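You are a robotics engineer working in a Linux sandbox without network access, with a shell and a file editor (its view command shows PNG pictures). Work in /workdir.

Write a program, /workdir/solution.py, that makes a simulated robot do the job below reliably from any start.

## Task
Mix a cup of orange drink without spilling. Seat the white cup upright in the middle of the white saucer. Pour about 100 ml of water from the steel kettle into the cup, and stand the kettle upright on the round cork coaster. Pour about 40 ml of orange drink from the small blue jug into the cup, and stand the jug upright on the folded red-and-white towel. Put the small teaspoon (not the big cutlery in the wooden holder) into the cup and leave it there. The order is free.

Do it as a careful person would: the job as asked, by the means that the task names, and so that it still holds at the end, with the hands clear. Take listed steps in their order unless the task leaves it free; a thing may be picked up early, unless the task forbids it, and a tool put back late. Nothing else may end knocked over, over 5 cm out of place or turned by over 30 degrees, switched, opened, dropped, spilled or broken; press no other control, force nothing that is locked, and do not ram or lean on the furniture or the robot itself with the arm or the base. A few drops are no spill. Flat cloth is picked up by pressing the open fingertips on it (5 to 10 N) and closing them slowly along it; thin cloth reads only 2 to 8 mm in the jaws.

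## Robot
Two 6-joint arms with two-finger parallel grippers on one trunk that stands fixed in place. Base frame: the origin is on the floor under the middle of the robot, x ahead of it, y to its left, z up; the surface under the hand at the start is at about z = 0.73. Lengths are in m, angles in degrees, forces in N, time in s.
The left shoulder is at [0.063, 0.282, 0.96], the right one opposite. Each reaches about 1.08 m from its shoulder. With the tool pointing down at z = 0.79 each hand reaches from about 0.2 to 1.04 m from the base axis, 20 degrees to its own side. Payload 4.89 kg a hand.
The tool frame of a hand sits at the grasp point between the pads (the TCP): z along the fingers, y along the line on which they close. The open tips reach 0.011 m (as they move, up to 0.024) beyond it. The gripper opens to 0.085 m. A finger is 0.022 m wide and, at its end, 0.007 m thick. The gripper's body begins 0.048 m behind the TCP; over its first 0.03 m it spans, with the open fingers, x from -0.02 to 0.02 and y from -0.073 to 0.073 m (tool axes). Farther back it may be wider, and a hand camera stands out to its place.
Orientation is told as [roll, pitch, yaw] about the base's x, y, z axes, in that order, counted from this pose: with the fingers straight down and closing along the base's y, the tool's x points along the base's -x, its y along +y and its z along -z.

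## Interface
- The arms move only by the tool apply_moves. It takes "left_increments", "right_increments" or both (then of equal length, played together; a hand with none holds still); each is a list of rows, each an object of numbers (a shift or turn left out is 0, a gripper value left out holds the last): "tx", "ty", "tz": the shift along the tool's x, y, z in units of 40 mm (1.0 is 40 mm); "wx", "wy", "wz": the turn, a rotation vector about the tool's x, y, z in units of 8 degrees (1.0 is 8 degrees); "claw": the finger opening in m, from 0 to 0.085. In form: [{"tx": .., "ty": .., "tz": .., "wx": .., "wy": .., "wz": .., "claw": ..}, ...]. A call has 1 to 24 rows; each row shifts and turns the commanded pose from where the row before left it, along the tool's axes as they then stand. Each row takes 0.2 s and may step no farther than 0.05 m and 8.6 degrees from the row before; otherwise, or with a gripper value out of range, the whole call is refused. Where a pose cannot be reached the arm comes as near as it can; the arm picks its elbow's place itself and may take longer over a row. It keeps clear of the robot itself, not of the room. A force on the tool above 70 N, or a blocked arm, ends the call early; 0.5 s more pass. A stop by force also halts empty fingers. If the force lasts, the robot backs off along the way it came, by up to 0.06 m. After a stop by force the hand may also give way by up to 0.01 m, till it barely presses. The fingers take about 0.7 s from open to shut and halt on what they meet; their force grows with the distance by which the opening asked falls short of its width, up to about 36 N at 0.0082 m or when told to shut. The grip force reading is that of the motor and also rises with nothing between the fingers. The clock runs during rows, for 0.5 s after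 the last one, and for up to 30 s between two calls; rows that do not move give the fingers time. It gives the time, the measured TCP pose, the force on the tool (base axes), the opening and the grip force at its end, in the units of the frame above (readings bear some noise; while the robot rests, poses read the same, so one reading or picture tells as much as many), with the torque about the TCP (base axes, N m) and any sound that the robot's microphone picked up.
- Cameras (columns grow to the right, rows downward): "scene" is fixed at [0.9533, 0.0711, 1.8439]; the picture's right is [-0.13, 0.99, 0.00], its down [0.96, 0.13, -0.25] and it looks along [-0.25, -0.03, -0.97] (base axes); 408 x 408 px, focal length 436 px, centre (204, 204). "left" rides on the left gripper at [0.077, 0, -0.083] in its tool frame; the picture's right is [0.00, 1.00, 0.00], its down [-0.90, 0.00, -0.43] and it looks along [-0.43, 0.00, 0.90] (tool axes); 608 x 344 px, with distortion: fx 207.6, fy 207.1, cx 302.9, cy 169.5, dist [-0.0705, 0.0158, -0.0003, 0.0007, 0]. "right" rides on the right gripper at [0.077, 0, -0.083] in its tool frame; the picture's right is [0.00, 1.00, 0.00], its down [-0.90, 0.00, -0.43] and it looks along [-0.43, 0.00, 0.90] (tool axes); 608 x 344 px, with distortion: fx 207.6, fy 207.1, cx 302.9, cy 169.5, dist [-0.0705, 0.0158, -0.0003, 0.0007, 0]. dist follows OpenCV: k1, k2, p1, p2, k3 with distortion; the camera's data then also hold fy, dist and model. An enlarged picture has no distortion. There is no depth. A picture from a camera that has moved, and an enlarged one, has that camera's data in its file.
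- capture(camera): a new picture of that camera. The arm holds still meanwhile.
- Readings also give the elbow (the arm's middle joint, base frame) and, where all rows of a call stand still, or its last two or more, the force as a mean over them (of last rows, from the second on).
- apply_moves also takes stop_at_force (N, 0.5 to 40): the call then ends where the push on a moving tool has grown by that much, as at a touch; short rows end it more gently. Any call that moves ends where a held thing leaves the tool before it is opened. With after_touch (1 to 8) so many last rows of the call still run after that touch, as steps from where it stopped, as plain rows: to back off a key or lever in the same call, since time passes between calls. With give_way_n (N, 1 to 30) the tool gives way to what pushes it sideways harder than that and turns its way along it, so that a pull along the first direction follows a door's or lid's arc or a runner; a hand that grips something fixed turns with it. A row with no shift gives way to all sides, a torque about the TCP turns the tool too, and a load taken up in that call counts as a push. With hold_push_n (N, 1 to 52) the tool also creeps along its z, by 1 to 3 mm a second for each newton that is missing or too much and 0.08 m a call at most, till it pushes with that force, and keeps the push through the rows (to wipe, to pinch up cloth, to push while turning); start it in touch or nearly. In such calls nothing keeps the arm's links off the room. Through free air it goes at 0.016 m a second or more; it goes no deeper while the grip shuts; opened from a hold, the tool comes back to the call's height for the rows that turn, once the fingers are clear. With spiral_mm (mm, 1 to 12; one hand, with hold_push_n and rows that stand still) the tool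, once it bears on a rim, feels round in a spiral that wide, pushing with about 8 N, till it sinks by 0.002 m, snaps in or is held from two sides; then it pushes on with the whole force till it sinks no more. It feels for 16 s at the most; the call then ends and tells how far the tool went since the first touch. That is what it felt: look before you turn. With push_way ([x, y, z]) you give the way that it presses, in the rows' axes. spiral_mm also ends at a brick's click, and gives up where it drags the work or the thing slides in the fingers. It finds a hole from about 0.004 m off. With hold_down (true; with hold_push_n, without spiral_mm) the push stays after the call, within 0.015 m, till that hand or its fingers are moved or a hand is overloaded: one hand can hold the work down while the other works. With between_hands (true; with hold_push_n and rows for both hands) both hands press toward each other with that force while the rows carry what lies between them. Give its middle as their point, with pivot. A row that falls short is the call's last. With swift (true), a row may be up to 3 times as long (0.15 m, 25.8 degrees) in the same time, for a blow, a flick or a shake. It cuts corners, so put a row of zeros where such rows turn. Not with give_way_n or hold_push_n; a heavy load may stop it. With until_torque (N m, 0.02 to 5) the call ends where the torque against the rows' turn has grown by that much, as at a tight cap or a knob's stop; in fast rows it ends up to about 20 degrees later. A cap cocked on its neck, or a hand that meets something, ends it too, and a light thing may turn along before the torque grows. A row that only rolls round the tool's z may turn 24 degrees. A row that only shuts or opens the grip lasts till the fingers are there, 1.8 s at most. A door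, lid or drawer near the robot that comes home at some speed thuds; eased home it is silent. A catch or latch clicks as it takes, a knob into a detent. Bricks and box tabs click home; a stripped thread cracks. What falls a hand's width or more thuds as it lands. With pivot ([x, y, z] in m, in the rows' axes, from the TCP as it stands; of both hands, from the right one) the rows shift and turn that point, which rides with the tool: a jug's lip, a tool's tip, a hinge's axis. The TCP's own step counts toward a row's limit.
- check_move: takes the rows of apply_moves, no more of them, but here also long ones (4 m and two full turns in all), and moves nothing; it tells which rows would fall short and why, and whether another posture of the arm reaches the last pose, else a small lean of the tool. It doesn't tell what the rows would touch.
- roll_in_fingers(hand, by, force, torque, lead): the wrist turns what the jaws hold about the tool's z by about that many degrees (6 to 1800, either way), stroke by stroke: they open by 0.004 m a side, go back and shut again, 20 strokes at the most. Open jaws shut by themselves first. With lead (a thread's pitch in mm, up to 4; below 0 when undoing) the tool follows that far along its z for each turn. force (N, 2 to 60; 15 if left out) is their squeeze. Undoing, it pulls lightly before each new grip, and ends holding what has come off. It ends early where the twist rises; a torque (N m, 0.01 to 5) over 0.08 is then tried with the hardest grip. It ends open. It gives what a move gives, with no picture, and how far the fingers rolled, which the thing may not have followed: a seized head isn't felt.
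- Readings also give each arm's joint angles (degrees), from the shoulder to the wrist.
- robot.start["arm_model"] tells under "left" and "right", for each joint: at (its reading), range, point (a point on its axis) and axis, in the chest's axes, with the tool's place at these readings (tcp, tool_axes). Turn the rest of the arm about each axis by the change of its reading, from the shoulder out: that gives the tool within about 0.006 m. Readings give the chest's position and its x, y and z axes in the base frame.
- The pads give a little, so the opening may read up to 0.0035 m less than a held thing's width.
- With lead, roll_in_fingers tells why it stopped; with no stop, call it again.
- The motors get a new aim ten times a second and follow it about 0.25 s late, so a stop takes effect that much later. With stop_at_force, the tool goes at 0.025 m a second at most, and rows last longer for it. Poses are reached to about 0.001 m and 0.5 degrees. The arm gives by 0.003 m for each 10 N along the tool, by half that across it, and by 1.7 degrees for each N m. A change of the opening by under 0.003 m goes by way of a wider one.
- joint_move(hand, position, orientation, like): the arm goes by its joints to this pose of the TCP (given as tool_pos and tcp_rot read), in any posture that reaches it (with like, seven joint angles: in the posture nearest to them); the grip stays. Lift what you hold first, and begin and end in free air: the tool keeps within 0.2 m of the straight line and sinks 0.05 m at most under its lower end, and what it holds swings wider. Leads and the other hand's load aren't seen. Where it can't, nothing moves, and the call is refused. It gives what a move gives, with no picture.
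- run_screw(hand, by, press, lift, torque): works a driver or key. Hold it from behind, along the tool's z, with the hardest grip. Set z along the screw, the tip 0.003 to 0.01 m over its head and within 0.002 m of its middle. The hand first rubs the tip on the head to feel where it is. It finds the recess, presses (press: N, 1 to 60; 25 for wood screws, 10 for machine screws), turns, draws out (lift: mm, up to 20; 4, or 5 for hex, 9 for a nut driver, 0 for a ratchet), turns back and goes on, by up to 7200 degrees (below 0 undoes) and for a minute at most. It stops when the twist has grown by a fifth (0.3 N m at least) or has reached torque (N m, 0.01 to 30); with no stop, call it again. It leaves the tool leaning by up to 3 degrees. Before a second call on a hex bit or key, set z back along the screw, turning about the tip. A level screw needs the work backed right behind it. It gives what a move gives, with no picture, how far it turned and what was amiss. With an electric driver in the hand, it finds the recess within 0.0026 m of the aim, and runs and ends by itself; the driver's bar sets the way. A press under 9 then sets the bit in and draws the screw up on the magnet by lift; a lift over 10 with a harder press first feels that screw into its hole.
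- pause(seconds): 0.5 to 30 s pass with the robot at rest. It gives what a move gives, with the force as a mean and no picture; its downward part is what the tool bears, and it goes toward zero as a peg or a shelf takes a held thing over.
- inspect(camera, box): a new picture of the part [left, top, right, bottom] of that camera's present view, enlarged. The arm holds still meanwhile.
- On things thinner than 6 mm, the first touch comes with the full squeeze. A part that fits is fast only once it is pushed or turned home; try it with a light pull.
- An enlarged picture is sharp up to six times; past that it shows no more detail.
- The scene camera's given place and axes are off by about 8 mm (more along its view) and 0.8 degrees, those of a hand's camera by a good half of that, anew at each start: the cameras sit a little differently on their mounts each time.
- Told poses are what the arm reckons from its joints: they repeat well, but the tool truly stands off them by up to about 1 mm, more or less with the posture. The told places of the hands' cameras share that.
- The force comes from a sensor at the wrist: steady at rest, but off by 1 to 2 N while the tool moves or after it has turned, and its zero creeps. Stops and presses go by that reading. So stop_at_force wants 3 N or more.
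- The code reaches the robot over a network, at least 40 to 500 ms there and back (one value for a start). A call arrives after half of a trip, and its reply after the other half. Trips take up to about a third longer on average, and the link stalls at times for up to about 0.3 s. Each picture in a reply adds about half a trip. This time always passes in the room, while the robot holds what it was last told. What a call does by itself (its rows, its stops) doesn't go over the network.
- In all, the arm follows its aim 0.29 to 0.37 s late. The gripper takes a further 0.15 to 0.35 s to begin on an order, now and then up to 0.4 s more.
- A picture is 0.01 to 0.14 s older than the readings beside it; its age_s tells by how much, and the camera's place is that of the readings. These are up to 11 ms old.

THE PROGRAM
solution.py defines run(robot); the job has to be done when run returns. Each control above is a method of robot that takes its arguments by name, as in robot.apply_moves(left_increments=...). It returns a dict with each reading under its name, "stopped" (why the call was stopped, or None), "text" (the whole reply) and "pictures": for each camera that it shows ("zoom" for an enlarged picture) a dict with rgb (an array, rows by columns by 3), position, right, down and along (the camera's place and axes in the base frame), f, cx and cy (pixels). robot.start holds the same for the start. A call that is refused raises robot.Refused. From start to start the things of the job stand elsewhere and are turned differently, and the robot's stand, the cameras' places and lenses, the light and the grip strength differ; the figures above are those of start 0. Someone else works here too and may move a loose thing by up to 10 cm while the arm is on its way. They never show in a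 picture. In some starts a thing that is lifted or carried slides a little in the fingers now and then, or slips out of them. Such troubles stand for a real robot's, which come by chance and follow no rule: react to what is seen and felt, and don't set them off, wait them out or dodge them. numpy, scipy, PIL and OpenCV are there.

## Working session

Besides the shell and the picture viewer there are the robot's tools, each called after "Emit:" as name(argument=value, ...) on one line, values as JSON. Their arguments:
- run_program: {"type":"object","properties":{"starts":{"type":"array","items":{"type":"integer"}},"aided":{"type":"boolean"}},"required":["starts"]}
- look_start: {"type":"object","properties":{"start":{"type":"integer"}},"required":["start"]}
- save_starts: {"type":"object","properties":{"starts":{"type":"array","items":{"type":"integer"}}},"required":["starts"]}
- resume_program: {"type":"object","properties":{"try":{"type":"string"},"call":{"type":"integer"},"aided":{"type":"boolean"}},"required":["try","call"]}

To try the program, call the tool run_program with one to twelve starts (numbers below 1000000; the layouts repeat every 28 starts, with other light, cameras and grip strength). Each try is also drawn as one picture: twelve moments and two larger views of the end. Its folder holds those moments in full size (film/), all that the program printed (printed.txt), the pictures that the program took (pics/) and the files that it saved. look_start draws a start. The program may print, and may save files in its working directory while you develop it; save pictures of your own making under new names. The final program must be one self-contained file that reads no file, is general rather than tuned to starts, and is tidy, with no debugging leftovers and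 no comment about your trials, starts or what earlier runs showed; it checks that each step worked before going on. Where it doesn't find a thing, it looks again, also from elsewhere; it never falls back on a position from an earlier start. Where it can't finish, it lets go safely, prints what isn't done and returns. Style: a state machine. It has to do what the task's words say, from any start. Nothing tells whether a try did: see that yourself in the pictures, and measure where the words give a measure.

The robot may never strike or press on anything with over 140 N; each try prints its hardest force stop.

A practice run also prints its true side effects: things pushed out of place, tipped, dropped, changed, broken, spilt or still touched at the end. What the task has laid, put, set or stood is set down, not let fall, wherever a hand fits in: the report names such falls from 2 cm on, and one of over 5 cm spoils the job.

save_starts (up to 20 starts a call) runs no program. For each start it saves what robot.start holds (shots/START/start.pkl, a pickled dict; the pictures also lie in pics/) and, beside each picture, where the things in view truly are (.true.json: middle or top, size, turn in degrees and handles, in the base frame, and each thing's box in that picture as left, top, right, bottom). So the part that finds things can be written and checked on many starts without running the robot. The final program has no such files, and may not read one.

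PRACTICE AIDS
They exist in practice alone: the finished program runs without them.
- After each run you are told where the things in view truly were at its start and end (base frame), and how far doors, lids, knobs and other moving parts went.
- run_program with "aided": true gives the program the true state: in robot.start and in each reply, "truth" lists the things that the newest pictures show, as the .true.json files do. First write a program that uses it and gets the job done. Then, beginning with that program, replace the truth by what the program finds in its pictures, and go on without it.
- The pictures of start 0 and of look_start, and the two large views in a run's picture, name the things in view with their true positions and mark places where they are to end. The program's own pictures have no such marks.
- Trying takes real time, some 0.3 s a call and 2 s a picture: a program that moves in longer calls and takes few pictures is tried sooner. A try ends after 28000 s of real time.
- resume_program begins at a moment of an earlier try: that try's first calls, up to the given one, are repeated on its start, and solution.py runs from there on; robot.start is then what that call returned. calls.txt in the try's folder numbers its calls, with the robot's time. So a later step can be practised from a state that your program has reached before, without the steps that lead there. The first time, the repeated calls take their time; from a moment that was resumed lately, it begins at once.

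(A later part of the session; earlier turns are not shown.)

```bash
cd /workdir; cat src/40_arm.py src/50_room.py src/60_eyes.py
```

```text
# ---------------------------------------------------------------- arms

CAMERA_MOUNT = pointing((0.077, 0, -0.083), (-0.4322, 0, 0.9018), Y)
FAST, CAREFUL, SLOW, CREEP = (0.040, 7.5), (0.025, 5.0), (0.008, 2.0), (0.002, 1.0)    # metres and degrees a row
NO_LOAD = np.zeros((0, 4))


class Arm:
    """One arm: its kinematics, its bulk as a set of balls, and its moves."""

    ELBOW, FOREARM_END, FINGERS, LOAD = 6, 17, 31, 39      # where these are in the list of balls

    def __init__(self, link, side):
        self.link, self.side = link, side
        self.inward = 1.0 if side == "right" else -1.0
        model = link.robot.start["arm_model"][side]
        points, axes = np.array(model["point"]), np.array(model["axis"])
        self.base = points[0] + link.reading["chest position"]
        self.upper = np.linalg.norm(np.cross(points[3] - points[1], axes[1]))
        self.fore = np.linalg.norm(np.cross(points[4] - points[3], axes[1]))
        self.offset = abs((points[5] - points[0]) @ axes[1])
        self.wrist = abs((points[6] - points[5]) @ axes[5])
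        self.length = np.linalg.norm(np.cross(model["tcp"] - points[5], axes[5]))
        self.limits = np.delete(model["range"], 2, axis=0) + [3.0, -3.0]
        self.limits[2, 0] = 14.0
        self.hold = None
        self.home = pose_of((0.42, -0.52 * self.inward, 1.16), TOOL_DOWN)
        self.flipped_home = pointing((0.66, -0.50 * self.inward, 1.20), X, Z)
        self.bulk_at_home = self.bulk(self.solve(self.home[None]), OPEN, NO_LOAD)[0]

    def read(self, name):
        return np.array(self.link.reading[f"{self.side}_{name}"])

    @property
    def pose(self):
        axes = Rotation.from_euler("xyz", self.read("tcp_rot"), degrees=True).as_matrix()
        return pose_of(self.read("tool_pos"), axes @ TOOL_DOWN)

    @property
    def angles(self):
        return np.delete(self.read("joint angles"), 2)

    @property
    def flipped(self):
        return self.angles[4] < 0

    @property
    def opening(self):
        return float(self.read("grip_width"))

    def frames(self, angles):
        """For rows of joint angles: the inward axis, elbow, wrist, wrist axis and tool pose."""
        swing, lift, elbow, pitch, fold, roll = np.radians(angles).T[..., None]
        ahead = heading(np.degrees(self.inward * swing[:, 0]))
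        inward = self.inward * np.cross(Z, ahead)
        middle = self.base + self.upper * (np.sin(lift) * ahead + np.cos(lift) * Z)
        wrist = middle + self.fore * (np.sin(lift + elbow) * ahead + np.cos(lift + elbow) * Z)
        droop = lift + elbow - pitch
        axis = np.cos(droop) * ahead - np.sin(droop) * Z
        z = np.cos(fold) * inward - np.sin(fold) * (np.cos(droop) * Z + np.sin(droop) * ahead)
        x = -np.cos(roll) * axis - self.inward * np.sin(roll) * np.cross(z, axis)
        tool = np.tile(np.eye(4), (len(angles), 1, 1))
        tool[:, :3, :3] = np.stack([x, np.cross(z, x), z], axis=-1)
        tool[:, :3, 3] = wrist + self.offset * inward + self.wrist * axis + self.length * z
        return inward, middle, wrist, axis, tool

    def solve(self, poses, flipped=False):
        """Joint angles along a path of poses, or None if the arm cannot follow it."""
        x, z = poses[:, :3, 0], poses[:, :3, 2]
        reach = poses[:, :3, 3] - self.length * z - self.base
        with np.errstate(invalid="ignore", divide="ignore"):
            swing = (np.arctan2(reach[:, 1], reach[:, 0])
                     - self.inward * np.arcsin(self.offset / np.hypot(*reach[:, :2].T)))
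            ahead = heading(np.degrees(swing))
            left = np.cross(Z, ahead)
            fold = np.arccos(self.inward * (z * left).sum(1)) * (-1 if flipped else 1)
            axis = np.cross(z, left) / np.sin(fold)[:, None]
            droop = np.arctan2(-axis[:, 2], (axis * ahead).sum(1))
            wrist = reach - self.wrist * axis
            out, up = (wrist * ahead).sum(1), wrist[:, 2]
            elbow = np.arccos((out ** 2 + up ** 2 - self.upper ** 2 - self.fore ** 2)
                              / (2 * self.upper * self.fore))
        lift = np.arctan2(out, up) - np.arctan2(self.fore * np.sin(elbow),
                                                self.upper + self.fore * np.cos(elbow))
        roll = np.arctan2(-(np.cross(axis, x) * z).sum(1), -(axis * x).sum(1))
        angles = np.degrees(np.column_stack([self.inward * swing, lift, elbow,
                                             lift + elbow - droop, fold, self.inward * roll]))
        centre = self.limits[3].mean()
        angles[:, 3] = wrap(angles[:, 3] - centre) + centre
        within = (angles > self.limits[:, 0]) & (angles < self.limits[:, 1])
        if not within.all() or np.abs(np.sin(fold)).min() < 0.25:
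            return None
        return angles if np.abs(np.diff(angles, axis=0)).max(initial=0) < 90 else None

    def bulk(self, angles, opening, load):
        """For rows of joint angles: balls (x, y, z, radius) that cover arm, hand and load."""
        inward, middle, wrist, axis, tool = self.frames(angles)
        knee = wrist + self.offset * inward
        z = tool[:, :3, 2]
        links = [(self.base + 0.138 * inward, middle + 0.138 * inward, 0.062, 6),
                 (middle + 0.15 * inward, middle, 0.066, 3),
                 (middle, wrist, 0.048, 8),
                 (wrist - 0.02 * inward, knee, 0.048, 4),
                 (knee - 0.02 * axis, knee + self.wrist * axis, 0.048, 3),
                 (tool[:, :3, 3] - (self.length + 0.02) * z, tool[:, :3, 3] - 0.15 * z, 0.048, 4)]
        arm = np.concatenate([
            np.concatenate([np.linspace(a, b, count, axis=1),
                            np.full((len(angles), count, 1), radius)], axis=2)
            for a, b, radius, count in links], axis=1)
        jaw = opening / 2
        finger = np.array([(0, jaw + 0.005, 0.003, 0.012), (0, jaw + 0.008, -0.018, 0.014),
                           (0, jaw / 2 + 0.033, -0.042, 0.018), (0, 0.05, -0.068, 0.022)])
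        palm = [(0, 0, -0.115, 0.042), (0, 0, -0.095, 0.036), (0.082, 0, -0.094, 0.030)]
        local = np.concatenate([palm, finger, finger * [1, -1, 1, 1], load])
        hand = np.tile(local, (len(angles), 1, 1))
        hand[..., :3] = np.einsum("nij,mj->nmi", tool[:, :3, :3], local[:, :3]) + tool[:, None, :3, 3]
        return np.concatenate([arm, hand], axis=1)

    def bulk_now(self):
        return self.bulk(self.angles[None], self.opening, self.hold.load if self.hold else NO_LOAD)[0]

    def send(self, rows, **options):
        """Run rows; the answer is why they stopped, or None."""
        stopped = self.link.call("apply_moves", **{f"{self.side}_increments": rows}, **options)["stopped"]
        if self.hold:
            thing = self.hold.thing
            thing.pose = self.pose @ np.linalg.inv(self.hold.grasp.pose)
            if self.opening < thing.widths[0]:
                self.forget()
                raise Trouble(f"the {thing.name} slipped out of the {self.side} hand")
        return stopped

    def keep(self, hold, sag=0.0):
        """Take a hold's thing, where it now is, as fast in the hand."""
        pose = np.linalg.inv(hold.thing.pose) @ self.pose @ turn(Z, sag)
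        self.hold, hold.thing.held = hold._replace(grasp=hold.grasp._replace(pose=pose)), True

    def forget(self):
        if self.hold:
            self.hold.thing.held, self.hold = False, None

    def rows_through(self, poses):
        rows, before = [], self.pose
        for pose in poses:
            step = np.linalg.inv(before) @ pose
            spin = Rotation.from_matrix(step[:3, :3]).as_rotvec(degrees=True)
            rows.append(dict(zip(("tx", "ty", "tz", "wx", "wy", "wz"),
                                 [*(step[:3, 3] / 0.04).tolist(), *(spin / 8).tolist()])))
            before = pose
        return rows

    def follow(self, path, pace=FAST, touch=None):
        """Follow a path with soft starts and stops. With touch (N), True if it ended at one."""
        path = np.concatenate([self.pose[None], path[1:]])
        distance, angle = apart(path[:-1], path[1:])
        marks = np.concatenate([[0], np.cumsum(np.maximum(distance / pace[0], angle / pace[1]) + 1e-9)])
        calls = math.ceil(marks[-1] / 21)
        share = marks[-1] / calls
        speeds = np.ones(1)
        while speeds.sum() < share or len(speeds) < min(4, 3 * share):
            count = len(speeds) + 1
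            speeds = np.minimum(1, np.minimum(np.arange(1, count + 1), np.arange(count, 0, -1)) / 3)
        for call in range(calls):
            at = np.interp(share * (call + np.cumsum(speeds) / speeds.sum()), marks, np.arange(len(path)))
            legs = np.minimum(at.astype(int), len(path) - 2)
            poses = [between(path[leg], path[leg + 1], part - leg)[0] for leg, part in zip(legs, at)]
            stopped = self.send(self.rows_through(poses), **({"stop_at_force": touch} if touch else {}))
            if stopped and touch and "as much as was asked" in stopped:
                return True
            distance, angle = apart(self.pose, poses[-1])
            if stopped or distance > 0.009 or angle > 4.0:
                raise Trouble(f"the {self.side} arm did not get through: {stopped or 'it fell short'}")
        return False

    def move(self, pose, pace=FAST, touch=None):
        return self.follow(line(self.pose, pose), pace, touch)

    def grip(self, opening):
        self.send([{"claw": float(np.clip(opening, 0, OPEN))}])

    def switch_wrist(self):
        """Go from one home pose to the other, which turns the wrist over."""
        pose = self.home if self.flipped else self.flipped_home
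        like = np.insert(self.solve(pose[None], not self.flipped)[0], 2, 0.0)
        angles = Rotation.from_matrix(pose[:3, :3] @ TOOL_DOWN).as_euler("xyz", degrees=True)
        self.link.call("joint_move", hand=self.side, position=pose[:3, 3].tolist(),
                       orientation=angles.tolist(), like=like.tolist())
        if np.abs(self.angles - np.delete(like, 2)).max() > 10:
            raise Trouble(f"the {self.side} wrist did not turn over")


class Hold(NamedTuple):
    """An arm's grasp on a thing."""
    arm: Arm
    thing: Thing
    grasp: Grasp

    @property
    def load(self):
        return carried_balls(np.linalg.inv(self.grasp.pose), self.thing.bulk)

    def angles(self, poses):
        """Joint angles that take the thing through these poses, or None."""
        return self.arm.solve(poses @ self.grasp.pose, self.grasp.flipped)

    def swept(self, poses):
        """Balls that cover the arm and the thing at these poses."""
        return self.arm.bulk(self.angles(poses), self.thing.widths[1], self.load).reshape(-1, 4)


class Link:
    """The robot, with its newest readings."""

    def __init__(self, robot):
        self.robot = robot
        self.reading = dict(robot.start)

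    @property
    def time(self):
        return self.reading["time_s"]

    def call(self, control, **arguments):
        try:
            reply = getattr(self.robot, control)(**arguments)
        except self.robot.Refused as refusal:
            raise Trouble(f"{control} was refused: {refusal}") from refusal
        self.reading.update(reply)
        return reply


# ---------------------------------------------------------------- free ways

@contextmanager
def supposed(thing, pose):
    """For a while, take a thing to stand at a pose (or, with None, nowhere)."""
    before = thing.pose, thing.held
    thing.pose, thing.held = pose, False
    try:
        yield
    finally:
        thing.pose, thing.held = before


class Room:
    """What is known of the table, and which ways over it are free."""

    def __init__(self, arms, things):
        self.arms, self.things = arms, things
        self.flat_things = [thing for thing in things if thing.columns[0][2] < 0.02]
        self.floor = TABLE + 0.22       # above everything, until the things are found
        self.wall = 1.0

    def partner(self, arm):
        return self.arms[1 - self.arms.index(arm)]

    def nearer_first(self, place):
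        return sorted(self.arms, key=lambda arm: np.linalg.norm(arm.base - place))

    def standing_things(self):
        return [thing for thing in self.things if thing.pose is not None and not thing.held]

    def gaps(self, spheres, spare=()):
        """From each ball to the nearest of the wall and the standing things that are not spared."""
        gap = self.wall - spheres[..., 0]
        for thing in self.standing_things():
            for x, radius, top in () if thing in spare else thing.columns:
                offset = spheres[..., :3] - carried(thing.pose, X * x)
                out, up = np.hypot(offset[..., 0], offset[..., 1]) - radius, offset[..., 2] - top
                gap = np.minimum(gap, np.where((out > 0) & (up > 0), np.hypot(out, up), np.maximum(out, up)))
        return gap - spheres[..., 3]

    def slack(self, arm, angles, opening, load=NO_LOAD, spare=(), other=None):
        """The room to spare at each row of joint angles. Fingers and load may touch what is spared."""
        spheres = arm.bulk(angles, opening, load)
        other = self.partner(arm).bulk_now() if other is None else other
        limbs = spheres[:, Arm.ELBOW:Arm.LOAD]
        folded = [ball_gaps(row[Arm.FINGERS - 3:], row[:Arm.FOREARM_END]).min() for row in spheres]
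        return np.min([self.gaps(spheres[:, :Arm.FINGERS]).min(1) - 0.008,
                       self.gaps(spheres[:, Arm.FINGERS:], spare).min(1) - 0.008,
                       (limbs[..., 2] - limbs[..., 3]).min(1) - self.floor - 0.005,
                       ball_gaps(spheres, other).min(1) - 0.04,
                       np.array(folded) - 0.01], axis=0)

    def admits(self, hold, pose):
        """Whether the open hand can come to its grasp, or leave it, with the thing at a pose."""
        arm, thing, grasp = hold
        angles = arm.solve(line(*grasp.approach(pose), pose @ grasp.pose), grasp.flipped)
        with supposed(thing, pose):
            return angles is not None and self.slack(
                arm, angles, grasp.opening, spare=(thing,), other=self.partner(arm).bulk_at_home).min() >= 0

    def bears(self, hold, poses, spare=()):
        """Whether a hold can take its thing through these poses, no more cramped than at the ends."""
        angles = hold.angles(poses)
        if angles is None:
            return False
        with supposed(hold.thing, None):
            slack = self.slack(hold.arm, angles, hold.thing.widths[1], hold.load, (*spare, *self.flat_things),
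                               self.partner(hold.arm).bulk_at_home)
        return slack[-1] > -0.006 and slack.min() > min(0.0, slack[0], slack[-1]) - 0.002

    def carry_way(self, hold, start, goal, spare=()):
        """Poses that bring a thing from start to goal as low as may be, or None."""
        if not self.bears(hold, goal[None], spare):
            return None
        short = wrap(yaw_of(goal) - yaw_of(start))
        aside = unit(np.cross(goal[:3, 3] - start[:3, 3] + 1e-9, Z))
        leans = [np.linalg.inv(standing(pose[:3, 3], yaw_of(pose))) @ pose for pose in (start, goal)]
        for height, swerve, spin in itertools.product(
                (hold.thing.lift, 0.1, 0.14), (0, 0.09, -0.09), (short, short - math.copysign(360, short))):
            a, b = (np.append(pose[:2, 3], max(pose[2, 3], TABLE + height)) for pose in (start, goal))
            shares = np.linspace(0, 1, 2 + int(max(flat_distance(start, goal) / 0.015, abs(spin) / 4)))
            across = [standing(a + share * (b - a) + swerve * math.sin(math.pi * share) * aside,
                               yaw_of(start) + share * spin) for share in shares] @ between(*leans, shares)
            poses = np.concatenate([line(start, across[0]), across, line(across[-1], goal)])
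            if self.bears(hold, poses, spare):
                return poses
        return None

    def travel(self, arm, goal):
        """Bring an empty hand to a pose by a free way, over what lies between."""
        end, up, home, down = (arm.solve(pose[None], arm.flipped) for pose in (
            goal, raised(arm.pose, 0.16), arm.flipped_home if arm.flipped else arm.home, raised(goal, 0.16)))
        if end is None:
            raise Trouble(f"the {arm.side} arm cannot reach that far")
        shares = np.linspace(0, 1, 30)[:, None]
        arch = np.sin(np.pi * shares) ** 0.7 * [0, -1, 0, -1, 0, 0]
        for stops, height in itertools.product(((), (up,), (down,), (up, down), (up, home, down)), (0, 7, 14, 24)):
            corners = [arm.angles, *(stop for stop in stops if stop is not None), end]
            angles = np.concatenate([a + shares * (b - a) + height * arch for a, b in zip(corners, corners[1:])])
            slack = self.slack(arm, angles, arm.opening)
            within = (angles >= arm.limits[:, 0] - 2) & (angles <= arm.limits[:, 1] + 2)
            if within.all() and slack.min() >= min(0.015, slack[0], slack[-1]) - 0.002:
                arm.follow(arm.frames(angles)[4])
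                return
        raise Trouble(f"no free way for the {arm.side} arm")

    def go_home(self, arm):
        """Bring an empty hand out of the way, with its wrist the usual way up."""
        if arm.flipped:
            self.go_home(self.partner(arm))
            self.travel(arm, arm.flipped_home)
            arm.switch_wrist()
        elif apart(arm.pose, arm.home)[0] > 0.01:
            self.travel(arm, arm.home)

    def in_sight(self, eye, points, blinds, spare):
        """For each point: whether neither these balls nor a thing stands between it and an eye."""
        rays = np.pad(np.linspace(points, eye, 30)[1:], ((0, 0), (0, 0), (0, 1)))
        return np.minimum(self.gaps(rays, spare), ball_gaps(rays, blinds)).min(0) > 0

# ---------------------------------------------------------------- looking

SURVEY = [("left", (0.55, 0.2, TABLE), 8), ("left", (0.92, 0.2, TABLE + 0.1), 32),
          ("right", (0.55, -0.17, TABLE), 8), ("right", (0.92, -0.15, TABLE + 0.1), 32)]
WIDER_SURVEY = [("left", (0.5, 0.42, TABLE), 5), ("left", (0.8, 0.42, TABLE), 20), ("left", (0.72, 0.05, TABLE), 5),
                ("right", (0.48, -0.05, TABLE), 0), ("right", (0.75, -0.35, TABLE), 15)]
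TABLE_CORNERS = np.array([(0.33, -0.48), (1.12, 0.58)])


def viewpoint(target, distance, steep, azimuth, roll=0, above=18):
    """The tool pose whose camera sees a target above the fingers; steep is off the vertical."""
    sight = heading(azimuth) * math.sin(math.radians(steep)) - Z * math.cos(math.radians(steep))
    camera = pointing(target - distance * sight, sight, heading(azimuth + 90)) @ turn(Z, roll) @ turn(X, -above)
    return camera @ np.linalg.inv(CAMERA_MOUNT)


class Eyes:
    """Finds things with the cameras on the hands."""

    def __init__(self, link, room):
        self.link, self.room = link, room
        self.arms = {arm.side: arm for arm in room.arms}
        self.wood = {}
        self.mount_errors = {side: np.eye(4) for side in self.arms}

    def snap(self, arm, target, half):
        """An enlarged view of what lies within half of a target."""
        lens = self.link.robot.start["pictures"][arm.side]
        local = carried(np.linalg.inv(arm.pose @ CAMERA_MOUNT), target)
        corners = carried(pointing(local, local, X), rings([(half, 0)], 8))
        rays = np.clip(corners[:, :2] / np.maximum(corners[:, 2:], 0.01), -1.8, 1.8)
        bend = np.polyval([lens["dist"][1], lens["dist"][0], 1], (rays ** 2).sum(1, keepdims=True))
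        pixels = np.clip(lens["f"] * rays * bend + (lens["cx"], lens["cy"]), 0, lens["rgb"].shape[1::-1])
        box = [*pixels.min(0).astype(int).tolist(), *pixels.max(0).astype(int).tolist()]
        picture = self.link.call("inspect", camera=arm.side, box=box)["pictures"]["zoom"]
        if arm.side not in self.wood:
            self.wood[arm.side] = wood_colour(picture)
        view = View(picture, self.mount_errors[arm.side], self.wood[arm.side])
        view.hide(arm.bulk_now()[Arm.FINGERS:Arm.LOAD])
        view.hide(self.room.partner(arm).bulk_now()[:Arm.LOAD])
        return view

    def look(self, arm, target, half, distance, steep, swing=0, roll=0, above=18):
        """Go and look at a target, as nearly as the arm's reach and the room allow."""
        azimuth = bearing(target - arm.base) + swing
        for more, back, share in itertools.product((0, 8, 16, 24, 32, 40), (0, 0.06), (1, -1, 0.5, -0.5)):
            pose = viewpoint(target, distance + back, steep + more, azimuth, roll * share, above)
            angles = arm.solve(pose[None])
            if angles is not None and self.room.slack(arm, angles, arm.opening)[0] > 0.015:
                self.room.travel(arm, pose)
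                return self.snap(arm, target, half)
        raise Trouble(f"the {arm.side} arm finds no place to look from")

    def match(self, thing, view, low, high):
        """The thing's best pose in a view between two corners, and how sure it is (0: not at all)."""
        hidden = view.hidden.copy()
        for other in self.room.things:
            if other.pose is not None and other.level > thing.level:
                view.hide_thing(other)
        score, pose = search(thing, view, np.maximum(low, TABLE_CORNERS[0]), np.minimum(high, TABLE_CORNERS[1]))
        support = thing.support if thing.support and thing.support.pose is not None else None
        if support and flat_distance(pose, support.pose) < 0.7 * support.columns[0][1]:
            pose = raised(pose, support.seat)
        pose, _, share = fit(thing, [view], pose)
        sure = score * share if score > thing.least_score and share > thing.least_share else 0.0
        if not sure and support and isinstance(thing, Cup) and thing.pose is not None:
            pose, share = fit_rim(view, standing(thing.goal, yaw_of(thing.pose)), 0.035)
            sure = share if share > 0.62 else 0.0
        view.hidden = hidden
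        return pose, sure

    def survey(self, things):
        """Look over the table for these things, and farther round if need be. Gives those not found."""
        views = []
        for stations in (SURVEY, WIDER_SURVEY):
            for side, target, steep in stations:
                self.room.go_home(self.room.partner(self.arms[side]))
                views.append(self.look(self.arms[side], np.array(target), 0.25, 0.55, steep, above=14))
            self.room.wall = min(filter(None, map(far_edge, views)), default=self.room.wall)
            missing = []
            for thing in sorted(things, key=lambda thing: -thing.level):
                pose, sure = max((self.match(thing, view, *TABLE_CORNERS) for view in views), key=lambda m: m[1])
                if sure:
                    thing.pose = pose
                else:
                    missing.append(thing)
            if not missing:
                break
        return missing

    def calibrate(self, arm, saucer):
        """Learn how a camera sits on its mount from several views of the saucer."""
        self.room.go_home(self.room.partner(arm))
        self.mount_errors[arm.side] = np.eye(4)
        views = [self.look(arm, saucer.place + saucer.level * Z, 0.1, *how) for how in (
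            (0.30, 10, 0, 0, 26), (0.50, 20, 0, 80, 18), (0.32, 35, 35 * arm.inward, 0, 4), (0.36, 20, 0, -50, 8))]
        pose, error, share = fit(saucer, views, saucer.pose, ON_TABLE, ON_MOUNT, spans=(0.016, 0.008, 0.004, 0.002))
        if share < 0.8:
            raise Trouble(f"the {arm.side} camera's views of the saucer disagree")
        saucer.pose, self.mount_errors[arm.side] = pose, error

    def spot(self, thing, view):
        """Update a thing's pose from a view, if it is anywhere near where it was."""
        pose, sure = self.match(thing, view, thing.place[:2] - 0.13, thing.place[:2] + 0.13)
        if sure:
            thing.pose = pose
        return sure > 0

    def locate(self, thing):
        """Look closely at a thing, from elsewhere if it is not seen. Gives the view that shows it."""
        for steep, swing in ((0, 0), (0, 0), (25, 40), (25, -40)):
            arm, before = self.room.nearer_first(thing.place)[0], thing.pose
            self.room.go_home(self.room.partner(arm))
            view = self.look(arm, thing.place + Z * thing.level * 0.7, 0.12 + 0.4 * thing.level,
                             0.33 + 0.4 * thing.level, steep, swing)
            if self.spot(thing, view) and flat_distance(before, thing.pose) < 0.04:
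                return view
        raise Trouble(f"the {thing.name} is not where it was")

    def frame(self, arm, thing):
        """A view of a thing from where the arm is."""
        points = carried(thing.pose, np.concatenate(thing.parts))
        low, high = points.min(0), points.max(0)
        return self.snap(arm, (low + high) / 2, 0.6 * (high - low).max() + 0.015)

    def glance(self, thing, arm):
        """Update a thing's pose just before the hand goes to it; tell whether it is still there."""
        view = self.frame(arm, thing)
        if isinstance(thing, Cup):
            pose, share = fit_rim(view, thing.pose, 0.008)
        else:
            pose, _, share = fit(thing, [view], thing.pose, NEARBY, parts=thing.near_parts)
        there = share > (0.33 if isinstance(thing, Kettle) else 0.45) and flat_distance(pose, thing.pose) < 0.009
        if there:
            thing.pose = pose
        return there

    def track(self, arm):
        """Update how a vessel sits in an arm's hand from the other hand's view; tell whether it is seen."""
        _, thing, grasp = arm.hold
        view, pivot = self.frame(self.room.partner(arm), thing), grasp.pose[:3, 3]
        best, best_pose = 0.56, None
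        for slip in (0, -5, 5, -10, 10, -15, 15):
            pose, _, share = fit(thing, [view], thing.pose @ turn_about(pivot, Y, slip), thing.play,
                                 pivot=pivot, spans=(0.016, 0.008, 0.004))
            if share > best:
                best, best_pose = share + 0.04, pose
            if best > 0.68:
                break
        if best_pose is not None:
            thing.pose = best_pose
            arm.keep(arm.hold)
        return best_pose is not None

    def find_rim(self, cup, arm):
        """Update the cup's pose from where the arm is, exactly enough to gauge the level in it."""
        pose, share = fit_rim(self.snap(arm, cup.place + 0.045 * Z, 0.062), cup.pose, 0.01)
        if share < 0.55:
            raise Trouble("the cup is not where it was")
        cup.pose = pose

    def gauge(self, cup, arm, known):
        """Millilitres in the cup, which had the known amount; None if its level is lost from sight."""
        view = self.snap(arm, cup.place + 0.045 * Z, 0.062)
        if fit_rim(view, cup.pose, 0.0012)[1] < 0.45:
            raise Trouble("the cup has moved")
        volume = liquid_volume(view, cup.pose, known - 20)
        return known if volume is None and known < 8 else volume
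```

```bash
cd /workdir; cat src/70_plans.py src/80_hands.py
```

```text
# ---------------------------------------------------------------- plans

SPINS = sorted(range(-165, 181, 15), key=abs)


def on_the_spot(pose, spin):
    return np.array([pose @ turn(Z, angle) for angle in np.linspace(0, spin, 2 + int(abs(spin) / 4))])


class Pour(NamedTuple):
    """The direction of a pour, the vessel's way to its start, and the other hand's post."""
    azimuth: float
    way: np.ndarray
    post: np.ndarray


class Planner:
    """Works out, without moving, how each step can be done. Its options come best first."""

    def __init__(self, room, cup):
        self.room, self.cup = room, cup

    def holds(self, thing, grasps):
        for arm, grasp in itertools.product(self.room.nearer_first(thing.place), grasps):
            if self.room.admits(Hold(arm, thing, grasp), thing.pose):
                yield Hold(arm, thing, grasp)

    def ways_onto(self, hold, start):
        """Ways from start to hover over the thing's support, from where it can be set down."""
        thing = hold.thing
        for spin in SPINS:
            goal = standing(thing.goal, yaw_of(start) + spin)
            over = raised(goal, thing.hover)
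            if self.room.admits(hold, goal) and self.room.bears(hold, line(over, goal), (thing.support,)):
                way = self.room.carry_way(hold, start, over, (thing.support,))
                if way is not None:
                    yield way

    def post(self, hold, poses, target, merit):
        """The merit and the pose of the best place for the other hand to watch from, clear of a carry."""
        arm, busy, options = self.room.partner(hold.arm), hold.swept(poses[::2]), []
        for azimuth, steep, distance in itertools.product(range(0, 360, 15), (32, 40, 48), (0.36, 0.44, 0.52)):
            pose = viewpoint(target, distance, steep, azimuth)
            angles = arm.solve(pose[None])
            if angles is not None and self.room.slack(arm, angles, OPEN, other=busy)[0] > 0.015:
                options.append((merit((pose @ CAMERA_MOUNT)[:3, 3]), pose))
        return max(options, key=lambda option: option[0], default=(0, None))

    def landing_post(self, hold, way):
        """A post with a view of the support under the hovering thing."""
        thing, support = hold.thing, hold.thing.support
        edge = carried(support.pose, rings([(min(0.075, support.columns[0][1]), support.level)], 24))
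        blinds = hold.swept(way[-1:])
        poses = np.concatenate([way, line(way[-1], raised(way[-1], -thing.hover))])
        return self.post(hold, poses, thing.goal + Z * thing.level / 3, lambda eye: (
            self.room.in_sight(eye, edge, blinds, (support, thing)).mean() - 0.4 + 0.5 * (eye[2] - TABLE - 0.3)))

    def over_cup(self, vessel, axes):
        """The pose of a vessel that is turned so: its lip as low and near over the cup as is safe."""
        tilt, pouring = tilt_of(axes), vessel.pouring
        behind = np.interp(tilt, (0, 0.85 * pouring.dry), (0.085, 0.018))
        floor = TABLE + np.interp(tilt, (pouring.first, pouring.dry), (vessel.lift - 0.02, 0.01))
        pose = pose_of(self.cup.place + behind * heading(yaw_of(axes)), axes[:3, :3]) @ pose_of(-vessel.lip)
        spheres = carried_balls(pose, vessel.bulk)
        lifts = np.arange(0.085, 0.3, 0.002)
        lifted = spheres + lifts[:, None, None] * [0, 0, 1, 0]
        others = [thing for thing in self.room.things if thing not in (self.cup, self.cup.support)]
        clear = np.minimum(self.room.gaps(lifted, others), lifted[..., 2] - lifted[..., 3] - floor).min(1)
        return raised(pose, lifts[np.argmax(clear > 0.015)])

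    def tilted(self, vessel, azimuth, start, end):
        """A vessel's poses over the cup from one tilt to another."""
        return np.array([self.over_cup(vessel, turn(Z, azimuth + 180) @ turn(Y, -tilt))
                         for tilt in np.linspace(start, end, 2 + int(abs(end - start) / 3))])

    def pours(self, hold, start):
        vessel, options = hold.thing, []
        for azimuth in range(-180, 180, 12):
            tilts = self.tilted(vessel, azimuth, vessel.pouring.first, vessel.pouring.reach)
            if self.room.bears(hold, tilts[::-1]) and self.room.bears(hold, tilts):
                way = self.room.carry_way(hold, start, tilts[0])
                if way is not None:
                    worth, post = self.pour_post(hold, azimuth, way, tilts)
                    options.append((worth - len(way) / 400, Pour(azimuth, way, post)))
        return [pour for worth, pour in sorted(options, key=lambda option: -option[0]) if worth > 0]

    def pour_post(self, hold, azimuth, way, tilts):
        """A post with a view of the far shore in the cup, and of the vessel's side."""
        vessel, cup = hold.thing, self.cup
        blinds = hold.swept(tilts[len(tilts) * 3 // 4][None])

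        def merit(eye):
            offset = eye - cup.place
            shore = cup.place + 0.02 * Z - 0.035 * heading(bearing(offset) + np.arange(-50, 51, 10))
            seen = self.room.in_sight(eye, shore, blinds, (cup, cup.support, vessel)).mean()
            aside = abs(abs(wrap(bearing(offset) - azimuth)) - vessel.pouring.watch_angle)
            return 2 * seen - 0.8 - aside / 90 - abs(unit(offset)[2] - 0.77) - abs(offset[2] - 0.25 - 0.7 * vessel.level)

        return self.post(hold, np.concatenate([way, tilts]), cup.place + 0.05 * Z, merit)

    def pouring_holds(self, vessel):
        """Holds with which the vessel can be poured; first those that can also put it in its place."""
        lesser = []
        for hold in self.holds(vessel, vessel.grasps()):
            for pour in self.pours(hold, vessel.pose)[:1]:
                if next(self.ways_onto(hold, pour.way[-1]), None) is None:
                    lesser.append(hold)
                else:
                    yield hold
        yield from lesser

    def placing_holds(self, thing):
        return (hold for hold in self.holds(thing, thing.grasps())
                if next(self.ways_onto(hold, thing.pose), None) is not None)

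    def useful_spins(self, vessel, holds):
        """Turns of a vessel on the spot, the least first, that bring it well within reach of a hold."""
        for spin in sorted(range(-300, 301, 15), key=abs)[1:]:
            poses = on_the_spot(vessel.pose, spin)
            swept = np.array([carried_balls(pose, vessel.bulk) for pose in poses])
            gaps = self.room.gaps(swept, (vessel, *self.room.flat_things)).min(1)
            if gaps.min() > min(0.006, gaps[0] - 0.004):
                with supposed(vessel, poses[-1]):
                    hold = next(holds(vessel), None)
                if hold and all(self.room.admits(hold, poses[-1] @ turn(Z, error)) for error in (-8, 8)):
                    yield spin

    def turns(self, vessel, spin):
        """Pinches, and the share of a turn that each can make; the longest first."""
        pinches = list(self.holds(vessel, vessel.pinches()))
        for share, hold in itertools.product((1, 0.75, 0.55, 0.4, 0.25), pinches):
            poses = on_the_spot(vessel.pose, spin * share)
            if self.room.bears(hold, poses) and self.room.admits(hold, poses[-1]):
                yield hold, spin * share

    def spoon_ways(self, hold, start):
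        """Ways that bring the spoon over the cup, bowl down, and the pose in which it rests there."""
        cup = self.cup
        for spin in SPINS:
            tip = standing(cup.place, yaw_of(start) + spin) @ pose_of((0.018, 0, 0.009))
            rest = tip @ turn(Y, 46) @ pose_of(-hold.thing.tip)
            over = raised(rest, 0.08)
            if self.room.admits(hold, rest) and self.room.bears(hold, line(over, rest), (cup, cup.support)):
                way = self.room.carry_way(hold, start, over)
                if way is not None:
                    yield way, rest

    def spoon_holds(self, spoon):
        return (hold for hold in self.holds(spoon, spoon.grasps()) if any(self.spoon_ways(hold, spoon.pose)))


# ---------------------------------------------------------------- handling

RUN_ON = 1.2        # seconds from a picture of the level till a stream that is cut off has ended


class Hands:
    """Takes, carries, sets down and pours."""

    def __init__(self, link, room, eyes, planner):
        self.link, self.room, self.eyes, self.planner = link, room, eyes, planner
        self.engaged = None         # the hold whose fingers are at its thing
        self.origin = None          # where that thing stood
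        self.misses = 0             # looks in a row that did not show the vessel in the hand

    def take(self, hold):
        """Close a hand on a thing, which stays where it stands."""
        arm, thing, grasp = hold
        self.room.go_home(self.room.partner(arm))
        if grasp.flipped:
            self.room.go_home(arm)
            arm.switch_wrist()
        arm.grip(grasp.opening)
        self.room.travel(arm, grasp.approach(thing.pose)[0])
        if not self.eyes.glance(thing, arm):
            raise Trouble(f"the {thing.name} has gone from in front of the hand")
        self.engaged, self.origin = hold, thing.pose
        goal = grasp.approach(thing.pose)[1]
        if arm.follow(line(arm.pose, backed(goal, grasp.standoff - 0.01), goal), SLOW, touch=7):
            raise Trouble(f"the fingers met something on the way to the {thing.name}")
        arm.grip(0)
        if not thing.widths[0] < arm.opening < thing.widths[1]:
            raise Trouble(f"the fingers missed the {thing.name}")
        arm.keep(hold, grasp.sag)
        return arm

    def carry(self, arm, poses, pace=CAREFUL):
        """Take what an arm holds through these poses; the other arm gives way if it must."""
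        other = self.room.partner(arm)
        if arm.hold.angles(poses) is None:
            raise Trouble(f"the {arm.side} arm cannot carry the {arm.hold.thing.name} that way")
        if ball_gaps(arm.hold.swept(poses), other.bulk_now()).min() < 0.025:
            self.room.go_home(other)
        arm.follow(poses @ arm.hold.grasp.pose, pace)

    def lower(self, arm, goal, beyond=0.012):
        """Bring what an arm holds down to a goal, or as far as it can go; tell whether it touched."""
        _, thing, grasp = arm.hold
        if thing.place[2] > goal[2, 3] + 0.03:
            if arm.move(raised(goal, 0.02) @ grasp.pose, SLOW, touch=thing.press):
                return True
        return arm.move(raised(goal, -beyond) @ grasp.pose, CREEP, touch=thing.press)

    def let_go(self):
        """Open the engaged hand and draw it back the way it came."""
        (arm, _, grasp), self.engaged = self.engaged, None
        arm.forget()
        arm.grip(grasp.opening)
        arm.move(backed(arm.pose, grasp.standoff), SLOW)
        if arm.flipped:
            self.room.go_home(arm)

    def set_down(self, arm, goal):
        if not self.lower(arm, goal):
            raise Trouble(f"the {arm.hold.thing.name} finds nothing to stand on")
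        arm.hold.thing.pose = goal
        self.let_go()

    def set_on_support(self, arm):
        """Carry a thing over its support, see with the other hand that this is still there, and set it down."""
        thing, watcher = arm.hold.thing, self.room.partner(arm)
        support = thing.support
        for _ in range(4):
            way = first(self.planner.ways_onto(arm.hold, thing.pose), f"no way onto the {support.name}")
            worth, post = self.planner.landing_post(arm.hold, way)
            self.carry(arm, way)
            if worth <= 0:
                break
            self.room.travel(watcher, post)
            before = support.pose
            if not self.eyes.spot(support, self.eyes.snap(watcher, support.place, 0.17)):
                raise Trouble(f"the {support.name} is not where it was")
            if flat_distance(before, support.pose) < 0.012:
                support.pose = between(before, support.pose, 0.5)[0]
                break
        else:
            raise Trouble(f"the {support.name} does not stay in one place")
        goal = standing(thing.goal, yaw_of(way[-1]))
        self.carry(arm, line(thing.pose, raised(goal, 0.8 * thing.lift)))
        if worth > 0 and not isinstance(thing, Cup) and self.eyes.track(arm):
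            self.carry(arm, line(thing.pose, raised(goal, 0.025)), SLOW)
        self.set_down(arm, goal)

    def put_back(self, arm):
        """Set what an arm holds down where it came from."""
        thing = arm.hold.thing
        if apart(thing.pose, self.origin)[0] < 0.006:
            self.let_go()
            return
        way = self.room.carry_way(arm.hold, thing.pose, raised(self.origin, 0.8 * thing.lift), (thing.support,))
        if way is None:
            raise Trouble(f"no way back for the {thing.name}")
        self.carry(arm, way)
        self.set_down(arm, self.origin)

    def pour(self, arm, volume):
        """Pour from what an arm holds till the cup has that volume; the other hand watches."""
        vessel, cup, watcher = arm.hold.thing, self.planner.cup, self.room.partner(arm)
        azimuth, way, post = first(self.planner.pours(arm.hold, vessel.pose), f"no way to pour the {vessel.name}")
        self.room.travel(watcher, post)
        self.eyes.find_rim(cup, watcher)
        self.carry(arm, way)
        stages, self.misses = np.linspace(vessel.pouring.first, vessel.pouring.dry, 3), 0
        try:
            for tilt in stages[1:]:
                self.watch(arm)
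                arm.follow(self.planner.tilted(vessel, azimuth, tilt_of(vessel.pose), tilt) @ arm.hold.grasp.pose, SLOW)
            self.watch(arm)
            self.eyes.find_rim(cup, watcher)
            return self.dose(arm, azimuth, volume)
        finally:
            for tilt in stages[::-1]:
                if arm.hold and tilt < tilt_of(vessel.pose):
                    poses = self.planner.tilted(vessel, azimuth, tilt_of(vessel.pose), tilt)
                    arm.follow(raised(poses, 0.012) @ arm.hold.grasp.pose, SLOW)
                    self.eyes.track(arm)

    def watch(self, arm):
        self.misses = 0 if self.eyes.track(arm) else self.misses + 1
        if self.misses > 3:
            raise Trouble(f"the {arm.hold.thing.name} is not seen in the hand")

    def tip(self, arm, azimuth, angle, pace=SLOW):
        """Tilt the vessel on by an angle, its lip staying over the cup."""
        _, vessel, grasp = arm.hold
        arm.follow(np.array([self.planner.over_cup(vessel, turn(heading(azimuth + 90), part) @ vessel.pose)
                             for part in np.linspace(0, angle, 2 + int(abs(angle) / 3))]) @ grasp.pose, pace)

    def level(self, arm, known):
        """The millilitres in the cup once they have come to rest."""
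        for _ in range(3):
            self.link.call("pause", seconds=2.0)
            level = self.eyes.gauge(self.planner.cup, self.room.partner(arm), known)
            if level is not None:
                return level
        raise Trouble("the level in the cup cannot be seen")

    def dose(self, arm, azimuth, volume):
        """Let the vessel run, cut the stream off, and top up if it falls short. Gives what the cup has."""
        vessel = arm.hold.thing
        level, flowing = self.level(arm, 0.0), vessel.pouring.flowing
        for _ in range(4):
            if level > 0.96 * volume - 2.5:
                break
            level = self.let_run(arm, azimuth, level, volume, flowing)
            flowing = tilt_of(vessel.pose)
            self.tip(arm, azimuth, -8, CAREFUL)
            level = self.level(arm, level)
        return level

    def let_run(self, arm, azimuth, level, volume, flowing):
        """Tilt on in steps, led by the rising level, till it is time to cut the stream off."""
        vessel, pouring = arm.hold.thing, arm.hold.thing.pouring
        rate, then = 0.0, self.link.time
        while tilt_of(vessel.pose) < pouring.last:
            ease = max(0.1, 1 - rate / pouring.top_rate) * min(1.0, 2.0 - 1.6 * level / volume)
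            haste = 0.35 * max(0.0, flowing - 3 - tilt_of(vessel.pose))
            self.tip(arm, azimuth, min(5.0, pouring.step * max(ease, 0.05) + haste))
            self.watch(arm)
            seen = self.eyes.gauge(self.planner.cup, self.room.partner(arm), level)
            if seen is None:
                break
            lapse, then = self.link.time - then, self.link.time
            rate, level = max(0.0, (seen - level) / lapse), seen
            wait = (volume - level) / max(rate, 0.1) - RUN_ON
            if wait < lapse:
                time.sleep(max(0.0, wait))
                break
        return level
```

```bash
cd /workdir; cat src/90_job.py; cat my/dev.py; cat my/build.sh; cat my/ed.py; cat my/all.sh; cat my/lg.sh
```

```text
# ---------------------------------------------------------------- the job

ATTEMPTS = 5


class Job:
    """The state machine. Each state is a method that returns the next one; Trouble leads to recover."""

    def __init__(self, robot):
        self.cup, self.jug, self.kettle = Cup(Saucer()), Jug(Towel()), Kettle(Coaster())
        self.spoon, self.holder = Spoon(), Holder()
        self.link = Link(robot)
        self.room = Room([Arm(self.link, "left"), Arm(self.link, "right")],
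                         [self.cup, self.jug, self.kettle, self.spoon, self.holder,
                          self.cup.support, self.jug.support, self.kettle.support])
        self.eyes = Eyes(self.link, self.room)
        self.planner = Planner(self.room, self.cup)
        self.hands = Hands(self.link, self.room, self.eyes, self.planner)
        self.steps = {      # state: (what it does, the step that it needs)
            self.calibrate: ("calibrate the cameras", None),
            self.seat_cup: ("seat the cup on the saucer", self.calibrate),
            self.pour_drink: ("pour the orange drink", self.seat_cup),
            self.park_jug: ("stand the jug on the towel", self.calibrate),
            self.pour_water: ("pour the water", self.pour_drink),
            self.park_kettle: ("stand the kettle on the coaster", self.calibrate),
            self.add_spoon: ("put the teaspoon into the cup", self.seat_cup)}
        self.done = set()
        self.attempts = Counter()
        self.drink = 0.0

    def run(self):
        state = self.survey
        while state:
            try:
                state = state()
            except Trouble as trouble:
                print(f"{state.__name__}: {trouble}")
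                self.attempts[state] += 1
                state = self.recover if self.attempts[self.recover] < ATTEMPTS else self.give_up
        for step, (words, _) in self.steps.items():
            if step not in self.done:
                print(f"Not done: {words}")

    # States that steer

    def survey(self):
        covered = [thing for step, thing in ((self.park_kettle, self.kettle.support), (self.add_spoon, self.spoon))
                   if step in self.done]
        missing = self.eyes.survey([thing for thing in self.room.things if thing not in covered])
        unknown = [thing.name for thing in missing if thing.pose is None and thing is not self.holder]
        if unknown:
            raise Trouble("not found: " + ", ".join(unknown))
        self.room.floor = TABLE
        return self.choose

    def choose(self):
        for step, (_, needs) in self.steps.items():
            if step not in self.done and needs in (None, *self.done) and self.attempts[step] < ATTEMPTS:
                return step
        return self.verify if self.attempts[self.verify] < ATTEMPTS else self.finish

    def verify(self):
        """Look once more whether each thing still stands where it was put."""
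        for step, thing in ((self.seat_cup, self.cup), (self.park_kettle, self.kettle), (self.park_jug, self.jug)):
            if step in self.done and not self.stands(thing):
                self.done.remove(step)
                raise Trouble(f"the {thing.name} is off the {thing.support.name}")
        return self.finish

    def recover(self):
        """Free the hands, then look at the table anew."""
        if self.hands.engaged:
            arm = self.hands.engaged.arm
            if arm.hold:
                arm.grip(0)
                self.hands.put_back(arm)
            else:
                self.hands.let_go()
        for arm in self.room.arms:
            self.room.go_home(arm)
        return self.survey if self.attempts[self.survey] < ATTEMPTS else None

    def give_up(self):
        """Set down what is held, right where it is, and let go."""
        with suppress(Trouble):
            arm = self.hands.engaged.arm if self.hands.engaged else None
            if arm and arm.hold:
                self.hands.lower(arm, standing((*arm.hold.thing.place[:2], TABLE), yaw_of(arm.hold.thing.pose)))
        with suppress(Trouble):
            if self.hands.engaged:
                self.hands.let_go()
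        return None

    def finish(self):
        for arm in self.room.arms:
            self.room.go_home(arm)
        return None

    # States that do the steps

    def calibrate(self):
        for arm in self.room.arms:
            self.eyes.calibrate(arm, self.cup.support)
        self.done.add(self.calibrate)
        return self.choose

    def seat_cup(self):
        self.stand(self.cup)
        self.done.add(self.seat_cup)
        return self.choose

    def pour_drink(self):
        self.eyes.locate(self.jug)
        arm = self.take(self.jug, self.planner.pouring_holds)
        self.drink = self.hands.pour(arm, DRINK_ML)
        print(f"The cup holds {self.drink:.0f} ml of drink.")
        if self.drink < 0.8 * DRINK_ML:
            raise Trouble("too little drink came out")
        self.done.add(self.pour_drink)
        return self.choose

    def park_jug(self):
        self.stand(self.jug)
        self.done.add(self.park_jug)
        return self.choose

    def pour_water(self):
        self.eyes.locate(self.kettle)
        arm = self.take(self.kettle, self.planner.pouring_holds)
        water = self.hands.pour(arm, self.drink + WATER_ML) - self.drink
        print(f"The cup holds {water:.0f} ml of water.")
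        if water < 0.85 * WATER_ML:
            raise Trouble("too little water came out")
        self.done.add(self.pour_water)
        return self.choose

    def park_kettle(self):
        self.stand(self.kettle)
        self.done.add(self.park_kettle)
        return self.choose

    def add_spoon(self):
        before = self.eyes.locate(self.cup)
        self.eyes.locate(self.spoon)
        arm = self.take(self.spoon, self.planner.spoon_holds)
        way, rest = first(self.planner.spoon_ways(arm.hold, self.spoon.pose), "no way into the cup")
        self.hands.carry(arm, way)
        self.hands.lower(arm, rest, beyond=0)
        self.hands.let_go()
        if not handle_shows(before, self.eyes.locate(self.cup), self.cup.pose):
            raise Trouble("the teaspoon is not seen in the cup")
        self.done.add(self.add_spoon)
        return self.choose

    # What the steps share

    def stands(self, thing):
        """Look whether a thing stands in the middle of its support."""
        self.eyes.spot(thing.support, self.eyes.locate(thing))
        return flat_distance(thing.pose, thing.support.pose) < thing.leeway

    def stand(self, thing):
        """Stand a thing on its support, and see that it stands there."""
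        for _ in range(4):
            if thing.held:
                arm = self.hands.engaged.arm
                if next(self.planner.ways_onto(arm.hold, thing.pose), None) is None:
                    self.hands.put_back(arm)
                else:
                    self.hands.set_on_support(arm)
            if self.stands(thing):
                return
            self.take(thing, self.planner.placing_holds)
        raise Trouble(f"the {thing.name} does not get onto the {thing.support.name}")

    def take(self, thing, holds):
        """Take a thing by the best of these holds; if none reaches it, first turn it on the spot."""
        for _ in range(5):
            for hold in holds(thing):
                return self.hands.take(hold)
            spin = first(self.planner.useful_spins(thing, holds), f"no hold reaches the {thing.name}")
            pinch, angle = first(self.planner.turns(thing, spin), f"no pinch can turn the {thing.name}")
            self.hands.carry(self.hands.take(pinch), on_the_spot(thing.pose, angle), SLOW)
            self.hands.let_go()
            self.eyes.locate(thing)
        raise Trouble(f"the {thing.name} does not turn")


def run(robot):
    Job(robot).run()


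# ---- development wrapper
import builtins, pickle, time as _time, traceback
_log = open("log.txt", "w", buffering=1); _S = dict(n=0, truth={}, link=None, views=[], job=None)
np.set_printoptions(precision=3, suppress=True, linewidth=200)
def log(*a): builtins.print(f"{_S['link'].time if _S['link'] else 0:6.1f} #{_S['n']}", *a, file=_log)
def print(*a): builtins.print(*a); log("PRINT", *a)
_TN = {'cup': ('cup', (0.015, 0, 0.032)), 'saucer': ('saucer', (0, 0, 0.005)), 'coaster': ('coaster', (0, 0, 0.003)), 'towel': ('folded tea towel', (0, 0, 0.008)),
       'jug': ('milk jug', (0.0198, 0, 0.05)), 'kettle': ('electric kettle', (0.0365, 0, 0.1015)), 'teaspoon': ('teaspoon', (0, 0, 0.007))}
def _true(th):
    tr = _S['truth']
    if th.name not in _TN or _TN[th.name][0] not in tr: return None
    n, o = _TN[th.name]; t = tr[n]; c = np.array(t.get('centre', t.get('top')))
    R = turn(Z, t['yaw']) @ turn(Y, -t.get('tilt', 0) * (-1 if th.name == 'teaspoon' else 1))
    if th.name == 'kettle' and 'kettle lid' in tr and t.get('tilt', 0) > 0:
        y = unit(np.array(tr['kettle lid']['axis'])); x = np.array(t['handles'][0]) - c; x = unit(x - y * (x @ y)); x = turn(y, 7.3)[:3, :3] @ x
        R = pose_of((0, 0, 0), np.column_stack([x, y, np.cross(x, y)]))
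    return pose_of(c) @ R @ pose_of(-np.array(o))
def _err(th):
    P = _true(th)
    if th.pose is None: return f"{th.name} none"
    s = f"{th.name} {th.place} y{wrap(yaw_of(th.pose)):.0f} t{tilt_of(th.pose):.1f}"
    if P is None: return s
    p = th.lip if hasattr(th, 'lip') and th.held else np.zeros(3)
    s += f" err{((carried(th.pose, p) - carried(P, p)) * 1000).round().astype(int)}"
    if len(th.yaws) > 20: s += f" dy{wrap(yaw_of(th.pose) - yaw_of(P)):.1f} true_t{tilt_of(P):.1f}"
    return s
_call = Link.call
def call(self, control, **a):
    if _time.time() - _S['t0'] > _S.get('limit', 3300): raise RuntimeError('real time limit')
    _S['link'] = self; _S['n'] += 1; r = _call(self, control, **a)
    for t in r.get('truth') or []: _S['truth'][t['name']] = t
    if r.get('stopped'): log('STOP', r['stopped'], [r[s + '_ft_force'] for s in ('left', 'right')])
    if r.get('sound'): log('SOUND', r['sound'])
    return r
Link.call = call
def _wrap(cls, name, after=None, before=None):
    f = getattr(cls, name)
    def g(self, *a, **k):
        if before: log(name, before(self, *a, **k))
        r = f(self, *a, **k)
        if after: log(name, after(self, r, *a, **k))
        return r
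    g.__name__ = name; setattr(cls, name, g)
_snap = Eyes.snap
def snap(self, arm, target, half):
    v = _snap(self, arm, target, half)
    _S['views'].append(dict(n=_S['n'], side=arm.side, mount=self.mount_errors[arm.side], wood=self.wood[arm.side], hidden=np.packbits(v.hidden), target=target,
                            poses={t.name: (t.pose, t.held) for t in self.room.things}, true={t.name: _true(t) for t in self.room.things},
                            grasps={a.side: a.hold.grasp.pose for a in self.room.arms if a.hold}, tools={a.side: a.pose for a in self.room.arms}, time=self.link.time))
    return v
Eyes.snap = snap
_fit, _rim, _search = fit, fit_rim, search
def fit(*a, **k): r = _fit(*a, **k); _S['share'] = round(r[2], 2); return r
def fit_rim(*a, **k): r = _rim(*a, **k); _S['share'] = f"rim{r[1]:.2f}"; return r
def search(*a, **k): r = _search(*a, **k); _S['score'] = round(r[0], 2); return r
_wrap(Eyes, 'survey', lambda s, r, th: f"wall {s.room.wall:.3f} missing {[t.name for t in r]}\n    " + '\n    '.join(_err(t) for t in th))
_wrap(Eyes, 'calibrate', lambda s, r, arm, sa: f"{arm.side} {_S['share']} {s.mount_errors[arm.side][:3, 3] * 1000} {_err(sa)}")
_wrap(Eyes, 'spot', lambda s, r, th, v: f"{r} {_S['score']} {_S['share']} {_err(th)}")
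_wrap(Eyes, 'glance', lambda s, r, th, arm: f"{r} {_S['share']} {_err(th)}")
_wrap(Eyes, 'track', lambda s, r, arm: f"{r} {_S['share']} {_err(arm.hold.thing)} w{arm.opening}")
_wrap(Eyes, 'find_rim', lambda s, r, cup, arm: f"{_S['share']} {_err(cup)}")
_wrap(Eyes, 'gauge', lambda s, r, cup, arm, k: f"{r if r is None else round(r, 1)} ml {_S['share']}")
_wrap(Hands, 'take', lambda s, r, h: f"{h.arm.side} w{h.arm.opening} F{h.arm.read('ft_force')} z{h.grasp.pose[:3, 2]} {_err(h.thing)}")
_wrap(Hands, 'lower', lambda s, r, arm, goal, **k: f"touch {r} dz {(arm.hold.thing.place - goal[:3, 3]) * 1000} F{arm.read('ft_force')} w{arm.opening} {_err(arm.hold.thing)}")
_wrap(Hands, 'tip', before=lambda s, arm, az, angle, *a: f"{angle:.1f}")
_wrap(Hands, 'dose', before=lambda s, arm, az, v: f"az {az} eye {((s.room.partner(arm).pose @ CAMERA_MOUNT)[:3, 3] - s.planner.cup.place)}")
for _n in 'survey verify recover give_up finish calibrate seat_cup pour_drink park_jug pour_water park_kettle add_spoon'.split():
    _wrap(Job, _n, before=lambda s: f"======== real {_time.time() - _S['t0']:.0f}")
def run(robot):
    _S['t0'] = _time.time()
    for t in robot.start.get('truth') or []: _S['truth'][t['name']] = t
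    try:
        Job(robot).run()
    except Exception:
        log(traceback.format_exc()); raise
    finally:
        pickle.dump(_S['views'], open('views.pkl', 'wb'))
cd /workdir; if [ "$1" = final ]; then cat src/*.py > solution.py; else cat src/*.py my/dev.py $1 > solution.py; fi; python -c "import ast;ast.parse(open('solution.py').read())"; wc -l solution.py
def sub(f,a,b,cnt=1):
    f=_f(f); s=open(f).read(); assert a in s,(f,a); open(f,'w').write(s.replace(a,b,cnt))
def cut(f,a,b,new):
    f=_f(f); s=open(f).read(); i=s.index(a); j=s.index(b,i) if b else len(s); open(f,'w').write(s[:i]+new+s[j:])
def add(f,new): open(_f(f),'a').write(new)
def _f(f):
    import glob
    return glob.glob(f'/workdir/src/{f}_*.py')[0] if isinstance(f,int) else '/workdir/'+f
export OMP_NUM_THREADS=1 OPENBLAS_NUM_THREADS=1
(timeout 560 python my/fake.py $(seq 0 13) > /tmp/a.txt 2>&1 & timeout 560 python my/fake.py $(seq 14 27) > /tmp/b.txt 2>&1; wait); cat /tmp/a.txt /tmp/b.txt | cut -c1-330
# usage: lg.sh run from to  (call numbers)
awk -v a=$2 -v b=$3 '{ if (match($0,/#[0-9]+/)) n=substr($0,RSTART+1,RLENGTH-1)+0; if (n>=a && n<=b) print }' runs/$1/log.txt | sed 's/the force on the tool changed by as much as was asked.*\[\[/touch [[/' | cut -c1-${4:-170}
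```

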